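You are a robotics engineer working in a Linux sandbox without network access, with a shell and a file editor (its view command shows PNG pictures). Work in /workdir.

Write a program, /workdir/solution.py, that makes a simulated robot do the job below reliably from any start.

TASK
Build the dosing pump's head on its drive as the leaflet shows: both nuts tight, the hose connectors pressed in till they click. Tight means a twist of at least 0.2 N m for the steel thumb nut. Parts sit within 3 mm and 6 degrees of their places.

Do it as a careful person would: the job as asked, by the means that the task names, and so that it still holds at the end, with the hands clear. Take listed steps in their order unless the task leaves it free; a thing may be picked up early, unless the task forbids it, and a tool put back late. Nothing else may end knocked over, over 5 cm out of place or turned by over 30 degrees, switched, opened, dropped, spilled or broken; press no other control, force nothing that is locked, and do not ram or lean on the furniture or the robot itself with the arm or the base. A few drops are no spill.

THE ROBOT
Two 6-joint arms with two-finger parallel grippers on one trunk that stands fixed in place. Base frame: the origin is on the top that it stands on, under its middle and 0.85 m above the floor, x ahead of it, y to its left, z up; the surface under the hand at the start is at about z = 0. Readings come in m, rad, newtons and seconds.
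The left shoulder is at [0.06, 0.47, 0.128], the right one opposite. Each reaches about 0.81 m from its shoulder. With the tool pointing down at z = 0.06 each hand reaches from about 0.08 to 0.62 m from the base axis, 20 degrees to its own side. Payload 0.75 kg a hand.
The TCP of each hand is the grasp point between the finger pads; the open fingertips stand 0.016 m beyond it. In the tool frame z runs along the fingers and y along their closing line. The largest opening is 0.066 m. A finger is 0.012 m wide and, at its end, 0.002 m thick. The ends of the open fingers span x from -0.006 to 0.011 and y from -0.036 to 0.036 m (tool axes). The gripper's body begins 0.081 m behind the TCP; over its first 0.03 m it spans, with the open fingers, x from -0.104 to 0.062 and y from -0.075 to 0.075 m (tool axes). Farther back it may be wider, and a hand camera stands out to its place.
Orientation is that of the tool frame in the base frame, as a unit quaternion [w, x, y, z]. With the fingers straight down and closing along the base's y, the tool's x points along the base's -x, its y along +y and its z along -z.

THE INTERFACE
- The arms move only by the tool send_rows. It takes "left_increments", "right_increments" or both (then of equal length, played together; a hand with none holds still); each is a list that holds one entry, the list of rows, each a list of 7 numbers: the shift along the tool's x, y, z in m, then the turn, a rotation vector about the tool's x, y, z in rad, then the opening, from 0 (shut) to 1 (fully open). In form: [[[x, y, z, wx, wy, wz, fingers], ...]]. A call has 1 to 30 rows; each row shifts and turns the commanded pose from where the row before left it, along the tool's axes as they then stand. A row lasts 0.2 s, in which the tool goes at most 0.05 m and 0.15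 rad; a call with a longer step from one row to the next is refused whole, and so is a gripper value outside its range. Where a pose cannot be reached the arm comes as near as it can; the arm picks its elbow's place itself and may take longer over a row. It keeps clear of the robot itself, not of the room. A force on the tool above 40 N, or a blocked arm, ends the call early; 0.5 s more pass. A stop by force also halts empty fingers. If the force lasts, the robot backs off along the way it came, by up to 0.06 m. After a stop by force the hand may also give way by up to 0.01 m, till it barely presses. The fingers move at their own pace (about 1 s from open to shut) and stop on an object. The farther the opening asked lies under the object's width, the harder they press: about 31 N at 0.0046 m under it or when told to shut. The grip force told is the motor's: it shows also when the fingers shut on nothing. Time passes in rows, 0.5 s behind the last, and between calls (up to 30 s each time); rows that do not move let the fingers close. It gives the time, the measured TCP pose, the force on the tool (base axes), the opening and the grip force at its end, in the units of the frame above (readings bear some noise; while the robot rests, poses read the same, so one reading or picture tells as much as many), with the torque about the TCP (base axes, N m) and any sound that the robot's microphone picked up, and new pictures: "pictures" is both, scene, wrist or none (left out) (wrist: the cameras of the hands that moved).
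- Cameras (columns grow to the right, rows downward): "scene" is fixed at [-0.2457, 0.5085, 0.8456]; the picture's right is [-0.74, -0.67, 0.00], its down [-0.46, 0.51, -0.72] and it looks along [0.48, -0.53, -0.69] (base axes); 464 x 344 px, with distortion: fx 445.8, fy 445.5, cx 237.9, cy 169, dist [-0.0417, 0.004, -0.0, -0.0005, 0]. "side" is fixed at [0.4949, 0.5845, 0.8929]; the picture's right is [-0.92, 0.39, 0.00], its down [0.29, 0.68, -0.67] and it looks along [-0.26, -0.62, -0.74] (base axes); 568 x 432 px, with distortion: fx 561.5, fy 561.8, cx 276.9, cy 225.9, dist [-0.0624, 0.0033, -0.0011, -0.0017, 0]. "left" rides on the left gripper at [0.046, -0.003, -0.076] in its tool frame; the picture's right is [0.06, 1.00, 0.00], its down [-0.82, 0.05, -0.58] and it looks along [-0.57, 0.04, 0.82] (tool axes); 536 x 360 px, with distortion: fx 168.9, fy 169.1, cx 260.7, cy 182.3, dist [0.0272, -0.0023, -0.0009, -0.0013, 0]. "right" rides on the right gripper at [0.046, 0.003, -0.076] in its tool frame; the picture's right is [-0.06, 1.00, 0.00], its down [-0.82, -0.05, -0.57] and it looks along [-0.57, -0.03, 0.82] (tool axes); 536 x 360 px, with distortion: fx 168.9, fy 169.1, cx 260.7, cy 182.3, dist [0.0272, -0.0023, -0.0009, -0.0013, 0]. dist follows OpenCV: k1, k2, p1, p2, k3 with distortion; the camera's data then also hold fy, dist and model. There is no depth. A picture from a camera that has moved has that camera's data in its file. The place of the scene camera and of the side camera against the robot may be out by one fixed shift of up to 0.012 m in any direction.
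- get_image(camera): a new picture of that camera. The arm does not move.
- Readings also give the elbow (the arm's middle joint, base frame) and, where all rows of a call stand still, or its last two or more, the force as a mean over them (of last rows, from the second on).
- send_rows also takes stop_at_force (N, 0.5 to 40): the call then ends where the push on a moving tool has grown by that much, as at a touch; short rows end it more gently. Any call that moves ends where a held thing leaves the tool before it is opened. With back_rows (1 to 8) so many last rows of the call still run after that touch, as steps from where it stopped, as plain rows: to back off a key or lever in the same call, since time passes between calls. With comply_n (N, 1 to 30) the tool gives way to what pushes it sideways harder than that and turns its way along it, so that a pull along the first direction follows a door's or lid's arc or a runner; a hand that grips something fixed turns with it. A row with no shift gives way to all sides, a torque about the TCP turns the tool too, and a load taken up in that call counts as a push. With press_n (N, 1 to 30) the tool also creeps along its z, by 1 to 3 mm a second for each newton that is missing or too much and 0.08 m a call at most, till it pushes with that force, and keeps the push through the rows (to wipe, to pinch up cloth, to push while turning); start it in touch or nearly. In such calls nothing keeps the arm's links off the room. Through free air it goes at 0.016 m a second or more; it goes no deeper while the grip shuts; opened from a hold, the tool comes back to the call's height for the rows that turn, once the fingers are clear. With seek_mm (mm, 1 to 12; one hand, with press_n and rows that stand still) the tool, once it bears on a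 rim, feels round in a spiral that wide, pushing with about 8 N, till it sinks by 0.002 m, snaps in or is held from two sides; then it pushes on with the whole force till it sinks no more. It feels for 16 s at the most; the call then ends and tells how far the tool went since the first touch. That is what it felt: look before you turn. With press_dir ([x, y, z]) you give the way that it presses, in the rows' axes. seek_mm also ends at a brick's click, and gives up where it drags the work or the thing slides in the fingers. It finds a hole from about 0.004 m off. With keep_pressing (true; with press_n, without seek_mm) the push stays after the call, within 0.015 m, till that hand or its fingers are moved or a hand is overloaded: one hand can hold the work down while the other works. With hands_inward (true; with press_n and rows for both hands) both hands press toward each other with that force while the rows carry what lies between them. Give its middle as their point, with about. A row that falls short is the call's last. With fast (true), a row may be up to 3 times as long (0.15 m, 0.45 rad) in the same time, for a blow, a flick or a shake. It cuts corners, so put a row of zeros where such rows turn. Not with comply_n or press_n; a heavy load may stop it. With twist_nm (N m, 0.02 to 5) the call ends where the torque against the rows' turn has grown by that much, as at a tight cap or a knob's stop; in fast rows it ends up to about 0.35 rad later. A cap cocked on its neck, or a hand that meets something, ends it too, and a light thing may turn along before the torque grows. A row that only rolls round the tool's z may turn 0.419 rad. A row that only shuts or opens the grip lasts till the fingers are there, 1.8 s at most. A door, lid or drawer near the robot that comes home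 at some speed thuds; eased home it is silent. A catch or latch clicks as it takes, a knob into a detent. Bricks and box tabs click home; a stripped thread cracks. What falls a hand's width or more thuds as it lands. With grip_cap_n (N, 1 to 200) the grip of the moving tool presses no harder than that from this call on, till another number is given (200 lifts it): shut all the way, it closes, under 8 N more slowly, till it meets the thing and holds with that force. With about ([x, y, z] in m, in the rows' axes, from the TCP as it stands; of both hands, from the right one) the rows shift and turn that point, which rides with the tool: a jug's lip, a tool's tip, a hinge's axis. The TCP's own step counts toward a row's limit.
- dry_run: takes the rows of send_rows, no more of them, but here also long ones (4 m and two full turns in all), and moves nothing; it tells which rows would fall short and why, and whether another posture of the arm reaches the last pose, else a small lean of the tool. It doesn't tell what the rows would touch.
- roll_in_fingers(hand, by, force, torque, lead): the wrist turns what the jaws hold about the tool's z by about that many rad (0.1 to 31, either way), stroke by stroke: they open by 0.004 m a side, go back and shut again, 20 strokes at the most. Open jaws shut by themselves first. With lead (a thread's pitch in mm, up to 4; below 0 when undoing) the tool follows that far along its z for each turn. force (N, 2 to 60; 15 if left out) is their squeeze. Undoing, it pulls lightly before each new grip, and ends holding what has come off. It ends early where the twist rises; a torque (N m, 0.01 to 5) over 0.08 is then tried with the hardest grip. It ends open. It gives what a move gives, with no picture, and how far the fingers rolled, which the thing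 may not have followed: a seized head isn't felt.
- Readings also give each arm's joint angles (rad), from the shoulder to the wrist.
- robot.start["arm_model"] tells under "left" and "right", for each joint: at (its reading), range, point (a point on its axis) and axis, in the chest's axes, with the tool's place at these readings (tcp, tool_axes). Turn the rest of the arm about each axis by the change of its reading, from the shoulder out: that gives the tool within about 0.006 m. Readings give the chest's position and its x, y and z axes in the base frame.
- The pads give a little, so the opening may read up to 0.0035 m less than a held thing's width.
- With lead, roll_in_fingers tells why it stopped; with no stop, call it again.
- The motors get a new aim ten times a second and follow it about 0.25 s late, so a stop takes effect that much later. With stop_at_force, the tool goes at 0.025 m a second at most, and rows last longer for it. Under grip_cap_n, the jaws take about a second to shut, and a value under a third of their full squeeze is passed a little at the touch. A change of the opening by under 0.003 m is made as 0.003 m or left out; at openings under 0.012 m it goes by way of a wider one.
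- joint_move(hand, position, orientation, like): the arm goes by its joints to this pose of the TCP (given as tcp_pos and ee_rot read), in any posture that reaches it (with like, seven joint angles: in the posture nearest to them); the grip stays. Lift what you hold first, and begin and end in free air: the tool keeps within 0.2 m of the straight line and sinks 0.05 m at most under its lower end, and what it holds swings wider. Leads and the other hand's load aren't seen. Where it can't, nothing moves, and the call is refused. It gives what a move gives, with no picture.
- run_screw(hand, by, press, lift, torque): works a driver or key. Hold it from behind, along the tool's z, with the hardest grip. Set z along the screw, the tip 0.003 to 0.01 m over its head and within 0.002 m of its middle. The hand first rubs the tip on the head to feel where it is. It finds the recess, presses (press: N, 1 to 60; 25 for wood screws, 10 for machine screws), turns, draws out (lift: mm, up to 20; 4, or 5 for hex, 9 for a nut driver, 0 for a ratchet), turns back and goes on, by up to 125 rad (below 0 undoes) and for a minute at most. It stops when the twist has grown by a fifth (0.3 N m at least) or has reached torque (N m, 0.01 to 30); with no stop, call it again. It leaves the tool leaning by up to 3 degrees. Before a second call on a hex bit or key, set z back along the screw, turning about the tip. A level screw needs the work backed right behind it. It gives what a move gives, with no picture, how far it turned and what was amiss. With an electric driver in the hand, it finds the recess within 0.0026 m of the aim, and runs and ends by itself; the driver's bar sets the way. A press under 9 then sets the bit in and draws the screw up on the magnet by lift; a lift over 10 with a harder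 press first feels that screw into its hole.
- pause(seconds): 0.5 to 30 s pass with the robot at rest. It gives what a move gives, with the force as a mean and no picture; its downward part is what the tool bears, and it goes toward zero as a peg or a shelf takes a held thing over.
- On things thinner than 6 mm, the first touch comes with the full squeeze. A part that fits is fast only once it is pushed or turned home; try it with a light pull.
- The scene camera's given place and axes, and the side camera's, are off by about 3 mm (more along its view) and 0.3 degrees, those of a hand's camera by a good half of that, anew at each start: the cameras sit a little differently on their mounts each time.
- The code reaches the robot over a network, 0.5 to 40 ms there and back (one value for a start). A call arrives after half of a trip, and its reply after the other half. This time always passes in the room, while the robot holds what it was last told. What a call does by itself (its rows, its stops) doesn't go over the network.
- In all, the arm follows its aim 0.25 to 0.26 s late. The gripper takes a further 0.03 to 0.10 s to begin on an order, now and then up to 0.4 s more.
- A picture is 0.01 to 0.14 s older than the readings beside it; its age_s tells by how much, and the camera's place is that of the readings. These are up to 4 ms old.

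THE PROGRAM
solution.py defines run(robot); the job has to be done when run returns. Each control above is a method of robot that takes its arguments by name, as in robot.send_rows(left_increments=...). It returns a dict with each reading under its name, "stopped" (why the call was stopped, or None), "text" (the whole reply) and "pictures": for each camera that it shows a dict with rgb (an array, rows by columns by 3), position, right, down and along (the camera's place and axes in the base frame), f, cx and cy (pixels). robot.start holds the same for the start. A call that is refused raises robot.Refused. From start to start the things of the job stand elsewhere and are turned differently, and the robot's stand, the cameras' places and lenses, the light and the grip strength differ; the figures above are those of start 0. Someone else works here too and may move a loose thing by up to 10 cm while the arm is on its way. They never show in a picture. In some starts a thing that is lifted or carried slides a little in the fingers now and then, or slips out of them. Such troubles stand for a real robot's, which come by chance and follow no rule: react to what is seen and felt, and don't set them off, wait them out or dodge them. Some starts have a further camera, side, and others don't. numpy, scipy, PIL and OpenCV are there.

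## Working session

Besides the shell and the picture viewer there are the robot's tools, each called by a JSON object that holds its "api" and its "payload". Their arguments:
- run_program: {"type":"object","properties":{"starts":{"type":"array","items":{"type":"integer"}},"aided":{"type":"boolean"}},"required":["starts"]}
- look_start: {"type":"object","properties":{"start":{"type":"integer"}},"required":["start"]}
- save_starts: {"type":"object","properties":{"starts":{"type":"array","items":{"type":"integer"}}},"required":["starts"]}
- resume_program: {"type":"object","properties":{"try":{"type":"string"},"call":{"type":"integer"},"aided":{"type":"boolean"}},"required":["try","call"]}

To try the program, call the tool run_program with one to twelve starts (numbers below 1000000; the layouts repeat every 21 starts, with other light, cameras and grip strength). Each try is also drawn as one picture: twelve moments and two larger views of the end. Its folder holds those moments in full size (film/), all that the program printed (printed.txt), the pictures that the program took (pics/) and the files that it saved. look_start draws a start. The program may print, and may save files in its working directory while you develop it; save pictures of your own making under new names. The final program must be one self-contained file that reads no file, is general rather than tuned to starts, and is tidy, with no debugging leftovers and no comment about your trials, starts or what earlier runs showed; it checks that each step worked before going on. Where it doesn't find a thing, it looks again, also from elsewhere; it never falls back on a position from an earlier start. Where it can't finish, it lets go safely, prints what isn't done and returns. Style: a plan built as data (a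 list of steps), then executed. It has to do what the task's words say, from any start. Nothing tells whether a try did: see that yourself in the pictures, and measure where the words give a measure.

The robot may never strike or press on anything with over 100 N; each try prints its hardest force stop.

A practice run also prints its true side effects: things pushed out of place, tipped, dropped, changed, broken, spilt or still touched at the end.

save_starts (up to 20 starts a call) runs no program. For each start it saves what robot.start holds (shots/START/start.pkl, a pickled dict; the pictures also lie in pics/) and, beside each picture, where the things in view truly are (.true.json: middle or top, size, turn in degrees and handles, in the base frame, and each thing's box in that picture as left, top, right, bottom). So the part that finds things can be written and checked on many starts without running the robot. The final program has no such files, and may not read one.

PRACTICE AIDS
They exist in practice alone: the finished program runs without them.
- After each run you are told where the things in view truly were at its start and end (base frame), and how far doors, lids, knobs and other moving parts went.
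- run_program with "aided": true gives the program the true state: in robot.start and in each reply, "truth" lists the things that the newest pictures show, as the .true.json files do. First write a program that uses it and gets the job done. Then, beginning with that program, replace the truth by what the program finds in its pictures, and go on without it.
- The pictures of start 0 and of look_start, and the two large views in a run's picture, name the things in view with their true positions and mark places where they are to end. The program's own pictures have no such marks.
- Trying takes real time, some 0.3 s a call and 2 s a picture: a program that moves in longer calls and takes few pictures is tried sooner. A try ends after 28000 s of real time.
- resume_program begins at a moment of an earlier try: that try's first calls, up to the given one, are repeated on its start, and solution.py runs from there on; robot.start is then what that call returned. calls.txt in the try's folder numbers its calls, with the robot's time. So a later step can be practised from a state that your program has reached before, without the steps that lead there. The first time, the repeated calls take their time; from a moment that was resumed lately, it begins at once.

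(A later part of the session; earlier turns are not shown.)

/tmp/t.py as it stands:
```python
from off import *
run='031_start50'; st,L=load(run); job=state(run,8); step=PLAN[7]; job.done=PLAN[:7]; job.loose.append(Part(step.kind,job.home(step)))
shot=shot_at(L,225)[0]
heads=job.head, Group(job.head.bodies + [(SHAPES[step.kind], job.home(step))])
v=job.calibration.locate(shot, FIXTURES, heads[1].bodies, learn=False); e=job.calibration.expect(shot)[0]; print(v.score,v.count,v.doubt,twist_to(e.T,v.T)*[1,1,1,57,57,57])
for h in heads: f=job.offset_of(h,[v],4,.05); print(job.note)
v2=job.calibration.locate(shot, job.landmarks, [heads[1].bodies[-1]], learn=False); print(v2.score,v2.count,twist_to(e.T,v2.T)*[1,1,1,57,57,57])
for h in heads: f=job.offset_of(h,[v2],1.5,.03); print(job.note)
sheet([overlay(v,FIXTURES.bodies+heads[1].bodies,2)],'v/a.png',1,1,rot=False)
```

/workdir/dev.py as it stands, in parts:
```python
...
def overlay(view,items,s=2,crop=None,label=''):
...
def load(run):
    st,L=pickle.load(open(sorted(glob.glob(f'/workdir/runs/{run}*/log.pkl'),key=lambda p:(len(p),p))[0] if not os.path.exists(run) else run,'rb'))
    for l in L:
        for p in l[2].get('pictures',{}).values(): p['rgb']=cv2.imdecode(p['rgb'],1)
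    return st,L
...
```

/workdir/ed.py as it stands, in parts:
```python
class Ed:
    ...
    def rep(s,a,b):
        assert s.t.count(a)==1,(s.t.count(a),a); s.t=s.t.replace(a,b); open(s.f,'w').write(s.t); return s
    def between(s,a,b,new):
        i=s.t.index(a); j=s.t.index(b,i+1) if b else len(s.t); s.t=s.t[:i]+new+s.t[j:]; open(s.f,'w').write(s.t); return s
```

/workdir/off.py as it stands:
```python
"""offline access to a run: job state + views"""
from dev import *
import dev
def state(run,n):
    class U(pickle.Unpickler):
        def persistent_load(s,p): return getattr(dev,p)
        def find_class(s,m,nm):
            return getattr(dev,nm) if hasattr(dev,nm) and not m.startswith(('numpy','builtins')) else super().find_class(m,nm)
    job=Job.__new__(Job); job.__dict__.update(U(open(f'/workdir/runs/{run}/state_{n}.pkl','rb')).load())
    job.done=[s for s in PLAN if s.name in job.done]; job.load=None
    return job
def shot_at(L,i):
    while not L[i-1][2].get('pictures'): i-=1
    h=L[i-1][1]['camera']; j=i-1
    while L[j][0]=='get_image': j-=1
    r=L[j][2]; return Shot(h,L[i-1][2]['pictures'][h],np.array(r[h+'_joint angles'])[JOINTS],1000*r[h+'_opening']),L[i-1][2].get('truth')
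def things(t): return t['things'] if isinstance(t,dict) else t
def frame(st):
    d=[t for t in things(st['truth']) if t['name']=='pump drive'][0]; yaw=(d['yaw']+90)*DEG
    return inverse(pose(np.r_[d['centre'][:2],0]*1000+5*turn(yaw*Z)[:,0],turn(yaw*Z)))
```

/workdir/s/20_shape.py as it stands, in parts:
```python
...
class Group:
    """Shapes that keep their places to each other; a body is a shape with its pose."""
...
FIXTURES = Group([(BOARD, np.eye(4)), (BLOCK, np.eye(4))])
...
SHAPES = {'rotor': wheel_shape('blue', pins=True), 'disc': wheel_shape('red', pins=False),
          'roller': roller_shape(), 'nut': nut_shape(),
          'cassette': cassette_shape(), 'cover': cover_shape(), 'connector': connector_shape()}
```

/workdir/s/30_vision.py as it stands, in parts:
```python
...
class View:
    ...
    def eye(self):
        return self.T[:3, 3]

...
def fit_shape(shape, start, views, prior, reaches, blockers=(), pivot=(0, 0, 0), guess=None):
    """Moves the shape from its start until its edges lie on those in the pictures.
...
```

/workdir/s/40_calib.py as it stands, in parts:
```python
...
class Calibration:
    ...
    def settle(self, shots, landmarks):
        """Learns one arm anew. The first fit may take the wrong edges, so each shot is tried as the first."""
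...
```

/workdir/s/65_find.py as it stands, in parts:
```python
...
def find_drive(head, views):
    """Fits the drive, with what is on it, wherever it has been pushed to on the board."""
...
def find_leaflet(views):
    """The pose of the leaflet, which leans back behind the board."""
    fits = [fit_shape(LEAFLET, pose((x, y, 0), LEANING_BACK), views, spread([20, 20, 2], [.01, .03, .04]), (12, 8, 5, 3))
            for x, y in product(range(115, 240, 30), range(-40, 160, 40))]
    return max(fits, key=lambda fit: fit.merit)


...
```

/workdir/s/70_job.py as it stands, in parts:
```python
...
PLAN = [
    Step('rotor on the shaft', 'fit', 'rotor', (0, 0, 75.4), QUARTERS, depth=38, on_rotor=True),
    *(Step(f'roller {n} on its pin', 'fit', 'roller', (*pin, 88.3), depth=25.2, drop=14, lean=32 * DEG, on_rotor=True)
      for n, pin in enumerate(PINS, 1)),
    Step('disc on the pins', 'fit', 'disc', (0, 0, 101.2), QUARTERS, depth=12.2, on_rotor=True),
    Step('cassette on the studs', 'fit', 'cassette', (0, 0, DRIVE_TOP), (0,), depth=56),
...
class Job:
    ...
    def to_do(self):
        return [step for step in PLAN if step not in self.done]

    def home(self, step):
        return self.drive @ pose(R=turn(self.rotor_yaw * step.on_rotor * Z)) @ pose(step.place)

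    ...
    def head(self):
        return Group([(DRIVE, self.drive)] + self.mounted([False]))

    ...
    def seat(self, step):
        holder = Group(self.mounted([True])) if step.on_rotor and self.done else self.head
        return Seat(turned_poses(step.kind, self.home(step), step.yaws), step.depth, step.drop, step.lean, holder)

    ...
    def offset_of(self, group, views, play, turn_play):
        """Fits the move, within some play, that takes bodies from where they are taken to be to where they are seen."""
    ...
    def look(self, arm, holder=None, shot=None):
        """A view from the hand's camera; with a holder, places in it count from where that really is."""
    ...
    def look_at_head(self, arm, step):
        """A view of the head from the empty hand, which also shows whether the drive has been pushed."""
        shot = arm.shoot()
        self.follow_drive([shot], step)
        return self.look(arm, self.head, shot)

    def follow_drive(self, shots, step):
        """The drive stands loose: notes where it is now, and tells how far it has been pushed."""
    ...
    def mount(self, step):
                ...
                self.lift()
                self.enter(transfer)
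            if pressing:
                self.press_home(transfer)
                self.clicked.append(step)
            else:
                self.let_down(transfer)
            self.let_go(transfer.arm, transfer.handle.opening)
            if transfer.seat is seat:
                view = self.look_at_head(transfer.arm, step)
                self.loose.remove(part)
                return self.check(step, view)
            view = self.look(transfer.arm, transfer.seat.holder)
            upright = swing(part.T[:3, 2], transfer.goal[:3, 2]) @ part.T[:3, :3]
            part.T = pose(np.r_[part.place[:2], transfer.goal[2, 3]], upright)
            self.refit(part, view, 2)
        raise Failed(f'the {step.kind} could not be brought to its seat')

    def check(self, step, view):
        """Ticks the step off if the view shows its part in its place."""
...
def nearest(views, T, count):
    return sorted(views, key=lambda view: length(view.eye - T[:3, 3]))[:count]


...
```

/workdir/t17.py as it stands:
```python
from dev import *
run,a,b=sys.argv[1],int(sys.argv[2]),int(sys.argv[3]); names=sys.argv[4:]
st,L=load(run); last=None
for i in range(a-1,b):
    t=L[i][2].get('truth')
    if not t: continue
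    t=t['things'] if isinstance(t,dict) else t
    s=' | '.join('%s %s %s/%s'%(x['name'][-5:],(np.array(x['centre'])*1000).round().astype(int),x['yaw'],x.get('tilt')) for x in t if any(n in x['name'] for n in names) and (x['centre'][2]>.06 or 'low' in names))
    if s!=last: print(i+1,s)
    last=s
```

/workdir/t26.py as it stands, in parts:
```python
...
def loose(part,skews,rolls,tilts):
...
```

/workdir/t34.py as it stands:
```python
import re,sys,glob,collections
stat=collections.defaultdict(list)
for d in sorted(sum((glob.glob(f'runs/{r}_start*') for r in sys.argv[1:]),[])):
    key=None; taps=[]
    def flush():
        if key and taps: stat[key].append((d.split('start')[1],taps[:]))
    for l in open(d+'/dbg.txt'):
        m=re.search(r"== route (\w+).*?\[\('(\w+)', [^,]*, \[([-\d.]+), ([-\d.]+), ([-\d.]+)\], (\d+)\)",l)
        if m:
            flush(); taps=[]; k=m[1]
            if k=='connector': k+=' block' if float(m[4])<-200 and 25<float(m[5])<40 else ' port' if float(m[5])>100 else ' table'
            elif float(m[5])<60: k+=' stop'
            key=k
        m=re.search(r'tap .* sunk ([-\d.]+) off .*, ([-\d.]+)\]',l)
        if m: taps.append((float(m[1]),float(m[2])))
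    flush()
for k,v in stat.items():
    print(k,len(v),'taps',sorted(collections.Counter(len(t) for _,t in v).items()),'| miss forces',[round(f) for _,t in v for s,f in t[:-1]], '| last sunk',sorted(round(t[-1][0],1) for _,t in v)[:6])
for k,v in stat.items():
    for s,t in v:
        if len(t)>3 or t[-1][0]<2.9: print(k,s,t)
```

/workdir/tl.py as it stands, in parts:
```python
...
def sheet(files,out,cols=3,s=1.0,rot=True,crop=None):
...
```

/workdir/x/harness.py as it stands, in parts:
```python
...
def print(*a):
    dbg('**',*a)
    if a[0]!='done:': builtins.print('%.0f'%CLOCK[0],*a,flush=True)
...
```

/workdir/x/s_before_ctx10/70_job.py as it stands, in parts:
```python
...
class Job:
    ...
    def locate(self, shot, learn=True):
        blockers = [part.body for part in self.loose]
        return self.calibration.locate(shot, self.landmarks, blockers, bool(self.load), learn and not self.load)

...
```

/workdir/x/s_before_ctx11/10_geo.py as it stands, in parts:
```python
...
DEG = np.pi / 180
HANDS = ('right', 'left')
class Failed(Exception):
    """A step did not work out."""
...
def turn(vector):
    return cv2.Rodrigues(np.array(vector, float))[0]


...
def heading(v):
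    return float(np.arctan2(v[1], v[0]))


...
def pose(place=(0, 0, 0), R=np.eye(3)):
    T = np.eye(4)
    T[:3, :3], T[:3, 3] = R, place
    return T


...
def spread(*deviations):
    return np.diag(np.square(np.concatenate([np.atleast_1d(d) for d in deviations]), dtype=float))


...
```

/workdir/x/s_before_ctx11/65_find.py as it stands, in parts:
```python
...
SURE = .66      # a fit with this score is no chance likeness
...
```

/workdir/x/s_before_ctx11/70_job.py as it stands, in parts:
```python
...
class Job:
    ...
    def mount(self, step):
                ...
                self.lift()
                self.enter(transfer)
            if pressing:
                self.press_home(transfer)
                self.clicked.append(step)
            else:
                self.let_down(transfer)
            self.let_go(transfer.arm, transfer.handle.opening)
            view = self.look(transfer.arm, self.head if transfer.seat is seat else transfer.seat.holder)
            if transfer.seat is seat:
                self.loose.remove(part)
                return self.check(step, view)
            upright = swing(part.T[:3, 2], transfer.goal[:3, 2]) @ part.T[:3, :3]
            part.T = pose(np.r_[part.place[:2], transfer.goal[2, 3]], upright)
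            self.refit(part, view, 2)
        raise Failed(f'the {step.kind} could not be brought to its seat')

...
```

View /workdir/v/a.png

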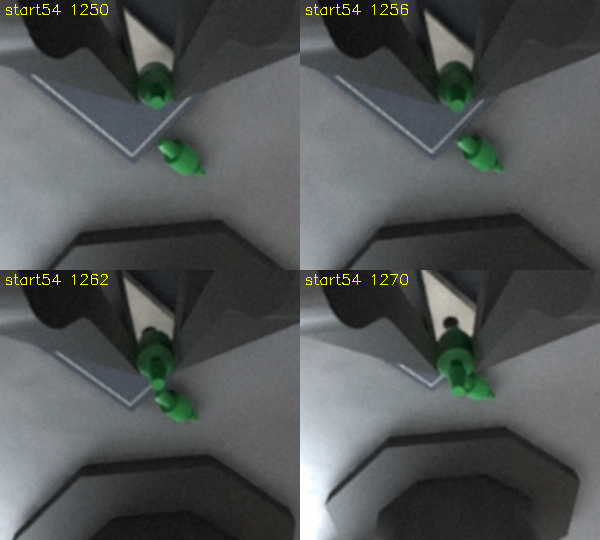

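```bash
cd /workdir && cp /tmp/t.py tt.py && python3 tt.py
```

```text
0.7168821545543712 43 2.1153083750963506 [-0.81 -0.39 -0.32  0.14  0.14 -0.09]
holder 0.86/98 [ 0.5 -3.5  0.2] -0.4
holder 0.76/184 [ 0.6 -2.6  0.2] -0.2
0.5710845767551127 135 [-1.37 -0.58 -0.77  0.13  0.13 -0.05]
holder 0.89/96 [ 0.  -2.6  0.1] -0.0
holder 0.67/181 [ 0.2 -1.9  0.1] -0.2
```

```bash
cd /workdir && python3 - <<'EOF'
from ed import Ed
e=Ed('70_job.py')
e.rep('''            if transfer.seat is seat:
                view = self.look_at_head(transfer.arm, step)
                self.loose.remove(part)
                return self.check(step, view)
            view = self.look(transfer.arm, transfer.seat.holder)
            upright''','''            view = self.look(transfer.arm, self.head if transfer.seat is seat else transfer.seat.holder)
            if transfer.seat is seat:
                self.loose.remove(part)
                return self.check(step, view)
            upright''')
EOF
cat > tt.py <<'EOF'
from off import *
# second and third surveys of 031_start61 (drive pushed 13 mm)
run='031_start61'; st,L=load(run)
job=state(run,8); job.done=PLAN[:9]; job.loose=[]; step=job.to_do[0]
shots=[shot_at(L,i+1)[0] for i in range(443,476) if L[i][0]=='get_image']; print(len(shots))
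t=time.time(); print(job.follow_drive(shots,step),time.time()-t)
for hand in HANDS: job.calibration.settle([s for s in shots if s.hand==hand],job.landmarks)
print(job.follow_drive(shots,step))
maybe=SHAPES[step.kind],job.home(step)
print([round(job.calibration.locate(s,job.landmarks,[maybe],learn=False).score,2) for s in shots])
EOF
python3 tt.py; cat build.py; cat x/harness.py | head -80
```

```text
15
"""python3 build.py final | dev [NAME=value ...]"""
import glob,sys
src=''.join(open(f).read() for f in sorted(glob.glob('/workdir/s/[0-9]*.py')))
if sys.argv[1]=='final': src=''.join(l for l in src.splitlines(True) if not l.rstrip().endswith('#D'))
else: src+=open('/workdir/x/harness.py').read()+''.join(a+'\n' for a in sys.argv[2:])
compile(src,'solution.py','exec'); open('/workdir/solution.py','w').write(src); print(len(src.splitlines()),'lines')


# ---- development harness
import pickle, time, os, sys, traceback, builtins
np.set_printoptions(precision=1, suppress=True, linewidth=200)
LOG=[]; CLOCK=[0]; OFFSET=[0]; RESUME=None; STOP=None; TRUE={}
def dbg(*a):
    with open('dbg.txt','a') as f: builtins.print('[%d %.0f]'%(len(LOG),CLOCK[0]),*[round(x,2) if isinstance(x,float) else x for x in a],file=f)
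def print(*a):
    dbg('**',*a)
    if a[0]!='done:': builtins.print('%.0f'%CLOCK[0],*a,flush=True)
def note(r):
    t=r.get('truth')
    if t: TRUE['last']=t['things'] if isinstance(t,dict) else t; TRUE.setdefault('all',[]).extend(TRUE['last'])
class Logged:
    def __init__(s,robot): s._r=robot; s.start=robot.start; s.Refused=robot.Refused; note(robot.start)
    def __getattr__(s,name):
        def call(**k):
            t=time.time(); r=getattr(s._r,name)(**k); CLOCK[0]=r.get('clock',CLOCK[0]); note(r)
            c=dict(r); c['pictures']={n:{**p,'rgb':cv2.imencode('.png',p['rgb'])[1]} for n,p in r.get('pictures',{}).items()}
            LOG.append((name,k,c,time.time()-t))
            if 'heard' in r.get('text','') or r.get('stopped'): dbg('   !!',extra(r)[:150])
            return r
        return call
def extra(r): return ' | '.join(l for l in r['text'].split('\n') if l and not l.startswith(('left_','right_','chest','clock','right joints','left joints','pictures','truth')))
KIND={'pump rotor': 'rotor', 'rotor disc': 'disc', 'pump roller': 'roller', 'steel thumb nut': 'nut', 'tube cassette': 'cassette', 'pump cover': 'cover', 'hose connector': 'connector'}
MIDDLE={'rotor':(0,0,12.4),'cassette':(-8,0,29.5),'cover':(0,0,12.8)}
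def true_frame():
    d=[t for t in TRUE['all'] if t['name']=='pump drive'][0]; yaw=(d['yaw']+90)*DEG
    return inverse(pose(np.r_[d['centre'][:2],0]*1000+5*turn(yaw*Z)[:,0],turn(yaw*Z)))
def true_of(job,part,T):
    c=[t for t in TRUE.get('last',[]) if KIND.get(t['name'])==part.kind]
    if not c: return ''
    p=apply(T,np.array(MIDDLE.get(part.kind,(0,0,0)),float)); t=min(c,key=lambda t:length(apply(true_frame(),np.array(t['centre'])*1000)-p))
    return 'TRUE-est %s tilt %d/%.0f'%((apply(true_frame(),np.array(t['centre'])*1000)-p).round(1),t['tilt'],angle(T[:3,2],Z)/DEG)
def truth(job):
    if 'all' not in TRUE: return
    seen={(t['name'],tuple(t['centre'])):t for t in TRUE['all'][-250:] if t['name'] in KIND}
    for t in seen.values():
        p=apply(true_frame(),np.array(t['centre'])*1000)
        m=[q for q in job.loose if q.kind==KIND[t['name']] and length((q.place-p)[:2])<16]
        if p[2]<70 and not m: dbg('MISSED',t['name'],p,t['tilt'])
        elif m and abs(m[0].tilt/DEG-t['tilt'])>10: dbg('TILT',t['name'],p,t['tilt'],m[0].tilt/DEG)
NAMES=('Arm','Part','Calibration','Chain','Transfer','Step','Load','Handle')
def save_state(job,name):
    robots=[(a,a.robot,a.reply) for a in job.arms.values()]
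    for a,_,r in robots: a.robot=None; a.reply={k:v for k,v in r.items() if k!='pictures'}
    d={k:v for k,v in job.__dict__.items() if k not in('robot','views')}; d['done']=[s.name for s in job.done]; d['call']=len(LOG)+OFFSET[0]
    class P(pickle.Pickler):
        def persistent_id(s,o):
            if isinstance(o,type) and o.__name__ in NAMES: return o.__name__
    with open(f'state_{name}.pkl','wb') as f: P(f).dump(d)
    for a,rb,r in robots: a.robot=rb; a.reply=r
    dbg('== state',name,'call',d['call'],'cpu',round(time.process_time()))
def load_state(job,path):
    class U(pickle.Unpickler):
        def persistent_load(s,p): return globals()[p]
    job.__dict__.update(U(open(path,'rb')).load()); OFFSET[0]=job.call
    job.done=[s for s in PLAN if s.name in job.done]
    for a in job.arms.values(): a.robot=job.robot; a.reply={**a.reply,**job.robot.start}
def dump(r): pickle.dump((r.start,LOG),open('log.pkl','wb'))
def checkpoint(job):
    save_state(job,len(job.done)); dump(job.robot)
    if STOP is not None and len(job.done)>=STOP: raise KeyboardInterrupt
_run=run
def run(robot):
    r=Logged(robot); t=time.time()
    if RESUME:
        def init(s,robot): s.robot=robot; load_state(s,RESUME)
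        Job.__init__=init; Job.set_up=lambda s:None
    try: _run(r)
    except KeyboardInterrupt: pass
    except Exception: dbg(traceback.format_exc()); traceback.print_exc(file=sys.stdout)
    finally:
        dump(r); builtins.print('sim',round(CLOCK[0]),'real',round(time.time()-t),'in calls',round(sum(l[3] for l in LOG)),'pictures',sum(l[0]=='get_image' for l in LOG),'cpu',round(time.process_time()))Traceback (most recent call last):
  File "/workdir/tt.py", line 6, in <module>
    t=time.time(); print(job.follow_drive(shots,step),time.time()-t)
                         ~~~~~~~~~~~~~~~~^^^^^^^^^^^^
  File "/workdir/s/70_job.py", line 149, in follow_drive
    raise Failed('the drive is not where it was')
dev.Failed: the drive is not where it was
```

```bash
cd /workdir && cat > tt.py <<'EOF'
from off import *
run='031_start61'; st,L=load(run)
job=state(run,8); job.done=PLAN[:9]; job.loose=[]; step=job.to_do[0]
shots=[shot_at(L,i+1)[0] for i in range(443,476) if L[i][0]=='get_image']; print(len(shots))
heads = job.head, Group(job.head.bodies + [(SHAPES[step.kind], job.home(step))])
views = [job.calibration.locate(shot, FIXTURES, heads[1].bodies, learn=False) for shot in shots]
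print([(round(v.score,2),v.count) for v in views])
views=nearest(views,job.drive,5)
for p,t in((4,.05),(8,.1),(15,.15)):
    for h in heads: job.offset_of(h,views,p,t); print(job.note)
t=time.time(); f=find_drive(heads[0],views); print(f.score,f.count,f.T[:3,3],heading(f.T[:3,0])/DEG,time.time()-t)
sheet([overlay(v,FIXTURES.bodies+[(s,f.T@T) for s,T in heads[1].bodies],1) for v in views[:4]],'v/a.png',2,1,rot=False)
EOF
python3 tt.py; python3 t17.py 031_start61 430 480 drive low
```

```text
15
[(1.0, 37), (0.97, 62), (0.88, 102), (0.95, 146), (0.98, 66), (0.87, 108), (0.92, 138), (0.89, 131), (1.0, 74), (1.0, 52), (1.0, 38), (0.97, 72), (0.98, 125), (0.98, 138), (0.96, 121)]
holder 0.21/608 [-0.5 -1.2  0. ] 0.9
holder 0.21/734 [-0.4 -1.  -0. ] 0.9
holder 0.25/633 [ 6.5 -2.5  0. ] -0.0
holder 0.21/757 [ 3.3 -1.3  0.1] -2.4
holder 0.77/665 [11.4 -2.2  0.1] 0.6
holder 0.21/757 [ 3.3 -1.3  0.1] -2.4
0.2621114775290899 735 [23.2  -2.23 -0.01] -0.07724033984656287 15.999965906143188
430 drive [317 -99  67] -94.0/0
433 drive [317 -99  67] -95.0/0
434 drive [ 317 -100   67] -95.0/0
437 drive [329 -94  67] -87.0/0
441 drive [325 -96  67] -90.0/0
```

View /workdir/v/a.png

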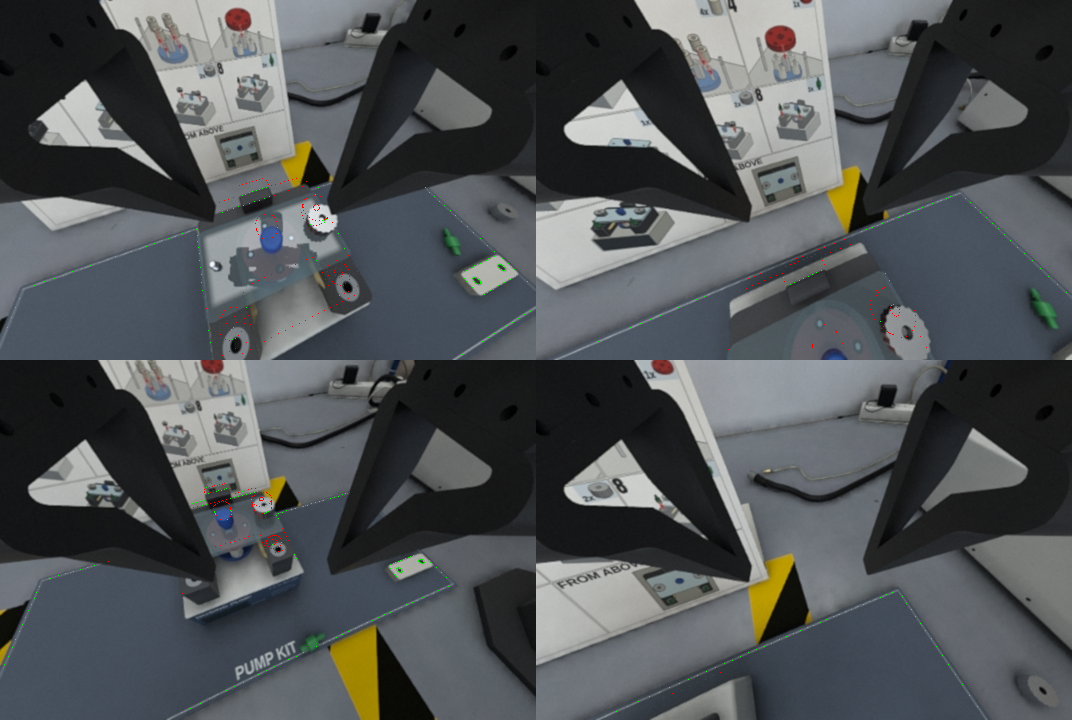

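```bash
cd /workdir && python3 - <<'EOF'
from ed import Ed
e=Ed('65_find.py')
e.between("def find_drive(","def find_leaflet(",'''def find_drive(head, views):
    """Fits the drive, with what is on it, wherever it has been pushed to; the nearest places are tried first."""
    steps, fits = range(-108, 109, 12), []
    for x, y, yaw in sorted(product(steps, steps, range(-30, 31, 10)), key=length):
        fits.append(fit_shape(head, pose((x, y, 0), turn(yaw * DEG * Z)), views, spread([12, 12, .3], [.002, .002, .15]),
                              (13, 9, 6, 4, 2)))
        if fits[-1].firm and fits[-1].score > SURE:
            break
    return max(fits, key=lambda fit: fit.merit)


''')
e=Ed('70_job.py')
e.between("        searches = [lambda head:","        moved = offset.T",'''        offset = max((self.offset_of(head, views, 4, .05) for head in heads), key=lambda fit: fit.merit)
        if not offset.firm and len(views) > 1:
            offset = find_drive(self.head, views[:3])
        if not offset.firm:
            raise Failed('the drive is not where it was')
''')
EOF
grep -n "def length" -A3 s/10_geo.py
cat > tt.py <<'EOF'
from off import *
run='031_start61'; st,L=load(run)
shots=[shot_at(L,i+1)[0] for i in range(443,476) if L[i][0]=='get_image']
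for d in (np.eye(4),pose((-30,25,0),turn(.2*Z))):
    job=state(run,8); job.done=PLAN[:9]; job.loose=[]; step=job.to_do[0]; job.drive=d
    t=time.time(); print(job.follow_drive(shots,step),time.time()-t)
for hand in HANDS: job.calibration.settle([s for s in shots if s.hand==hand],job.landmarks)
print(job.follow_drive(shots,step))
maybe=SHAPES[step.kind],job.home(step)
print([round(job.calibration.locate(s,job.landmarks,[maybe],learn=False).score,2) for s in shots])
# cassette on but not ticked off
job=state('029_start74',6); st,L=load('029_start74'); step=job.to_do[0]; job.loose=[]
shots=[shot_at(L,i+1)[0] for i in range(294,326) if L[i][0]=='get_image']
for d in (np.eye(4),pose((-10,8,0),turn(.1*Z))):
    job.drive=d; t=time.time()
    try: print(job.follow_drive(shots,step),time.time()-t)
    except Failed as f: print(f,time.time()-t)
EOF
python3 tt.py
```

```text
38:def length(v):
39-    return float(np.linalg.norm(v))
40-
41-
   drive 0.89 1.0 0.92 1.0 0.95 0.75/479 [11.42 -2.28] 0.72
11.664817436844373 0.4826395511627197
   drive 0.86 1.0 0.9 0.95 1.0 0.75/479 [11.41 -2.27] 0.72
50.460409911491624 8.20913577079773
settle right 1627 1627 1627 1627 1627 1627 1627 1627 1627 1627
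settle left 792 792 792 792 793
   drive 1.0 0.98 0.93 1.0 0.99 0.78/740 [11.51 -2.43] 0.77
0.194806269550765
[0.85, 0.97, 0.86, 0.87, 0.91, 0.95, 0.82, 0.93, 0.79, 1.0, 1.0, 0.99, 0.84, 0.98, 0.85]
   drive 0.98 1.0 0.94 1.0 0.91 0.75/556 [-0.61  0.22] 0.05
0.6548087830032515 0.1613175868988037
the drive is not where it was 39.06081509590149
```

```bash
cd /workdir && python3 - <<'EOF'
from ed import Ed
e=Ed('65_find.py')
e.between("def find_drive(","def find_leaflet(",'''def find_drive(heads, views):
    """Fits the drive with any of the heads on it, wherever it has been pushed to; the nearest places come first."""
    steps, prior, fits = range(-108, 109, 12), spread([12, 12, .3], [.002, .002, .15]), []
    for (x, y, yaw), head in product(sorted(product(steps, steps, range(-30, 31, 10)), key=length), heads):
        fits.append(fit_shape(head, pose((x, y, 0), turn(yaw * DEG * Z)), views, prior, (13, 9, 6, 4, 2)))
        if fits[-1].firm and fits[-1].score > SURE:
            break
    return max(fits, key=lambda fit: fit.merit)


''')
Ed('70_job.py').rep("find_drive(self.head, views[:3])","find_drive(heads, views[:3])")
EOF
python3 tt.py | tail -3; python3 build.py dev SETBACKS=4
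```

```text
0.6548087830032515 0.16860699653625488
   drive 0.95 1.0 0.94 0.92 0.94 0.74/412 [-0.57  0.27] 0.06
13.16184729744725 0.4888777732849121
2245 lines
```

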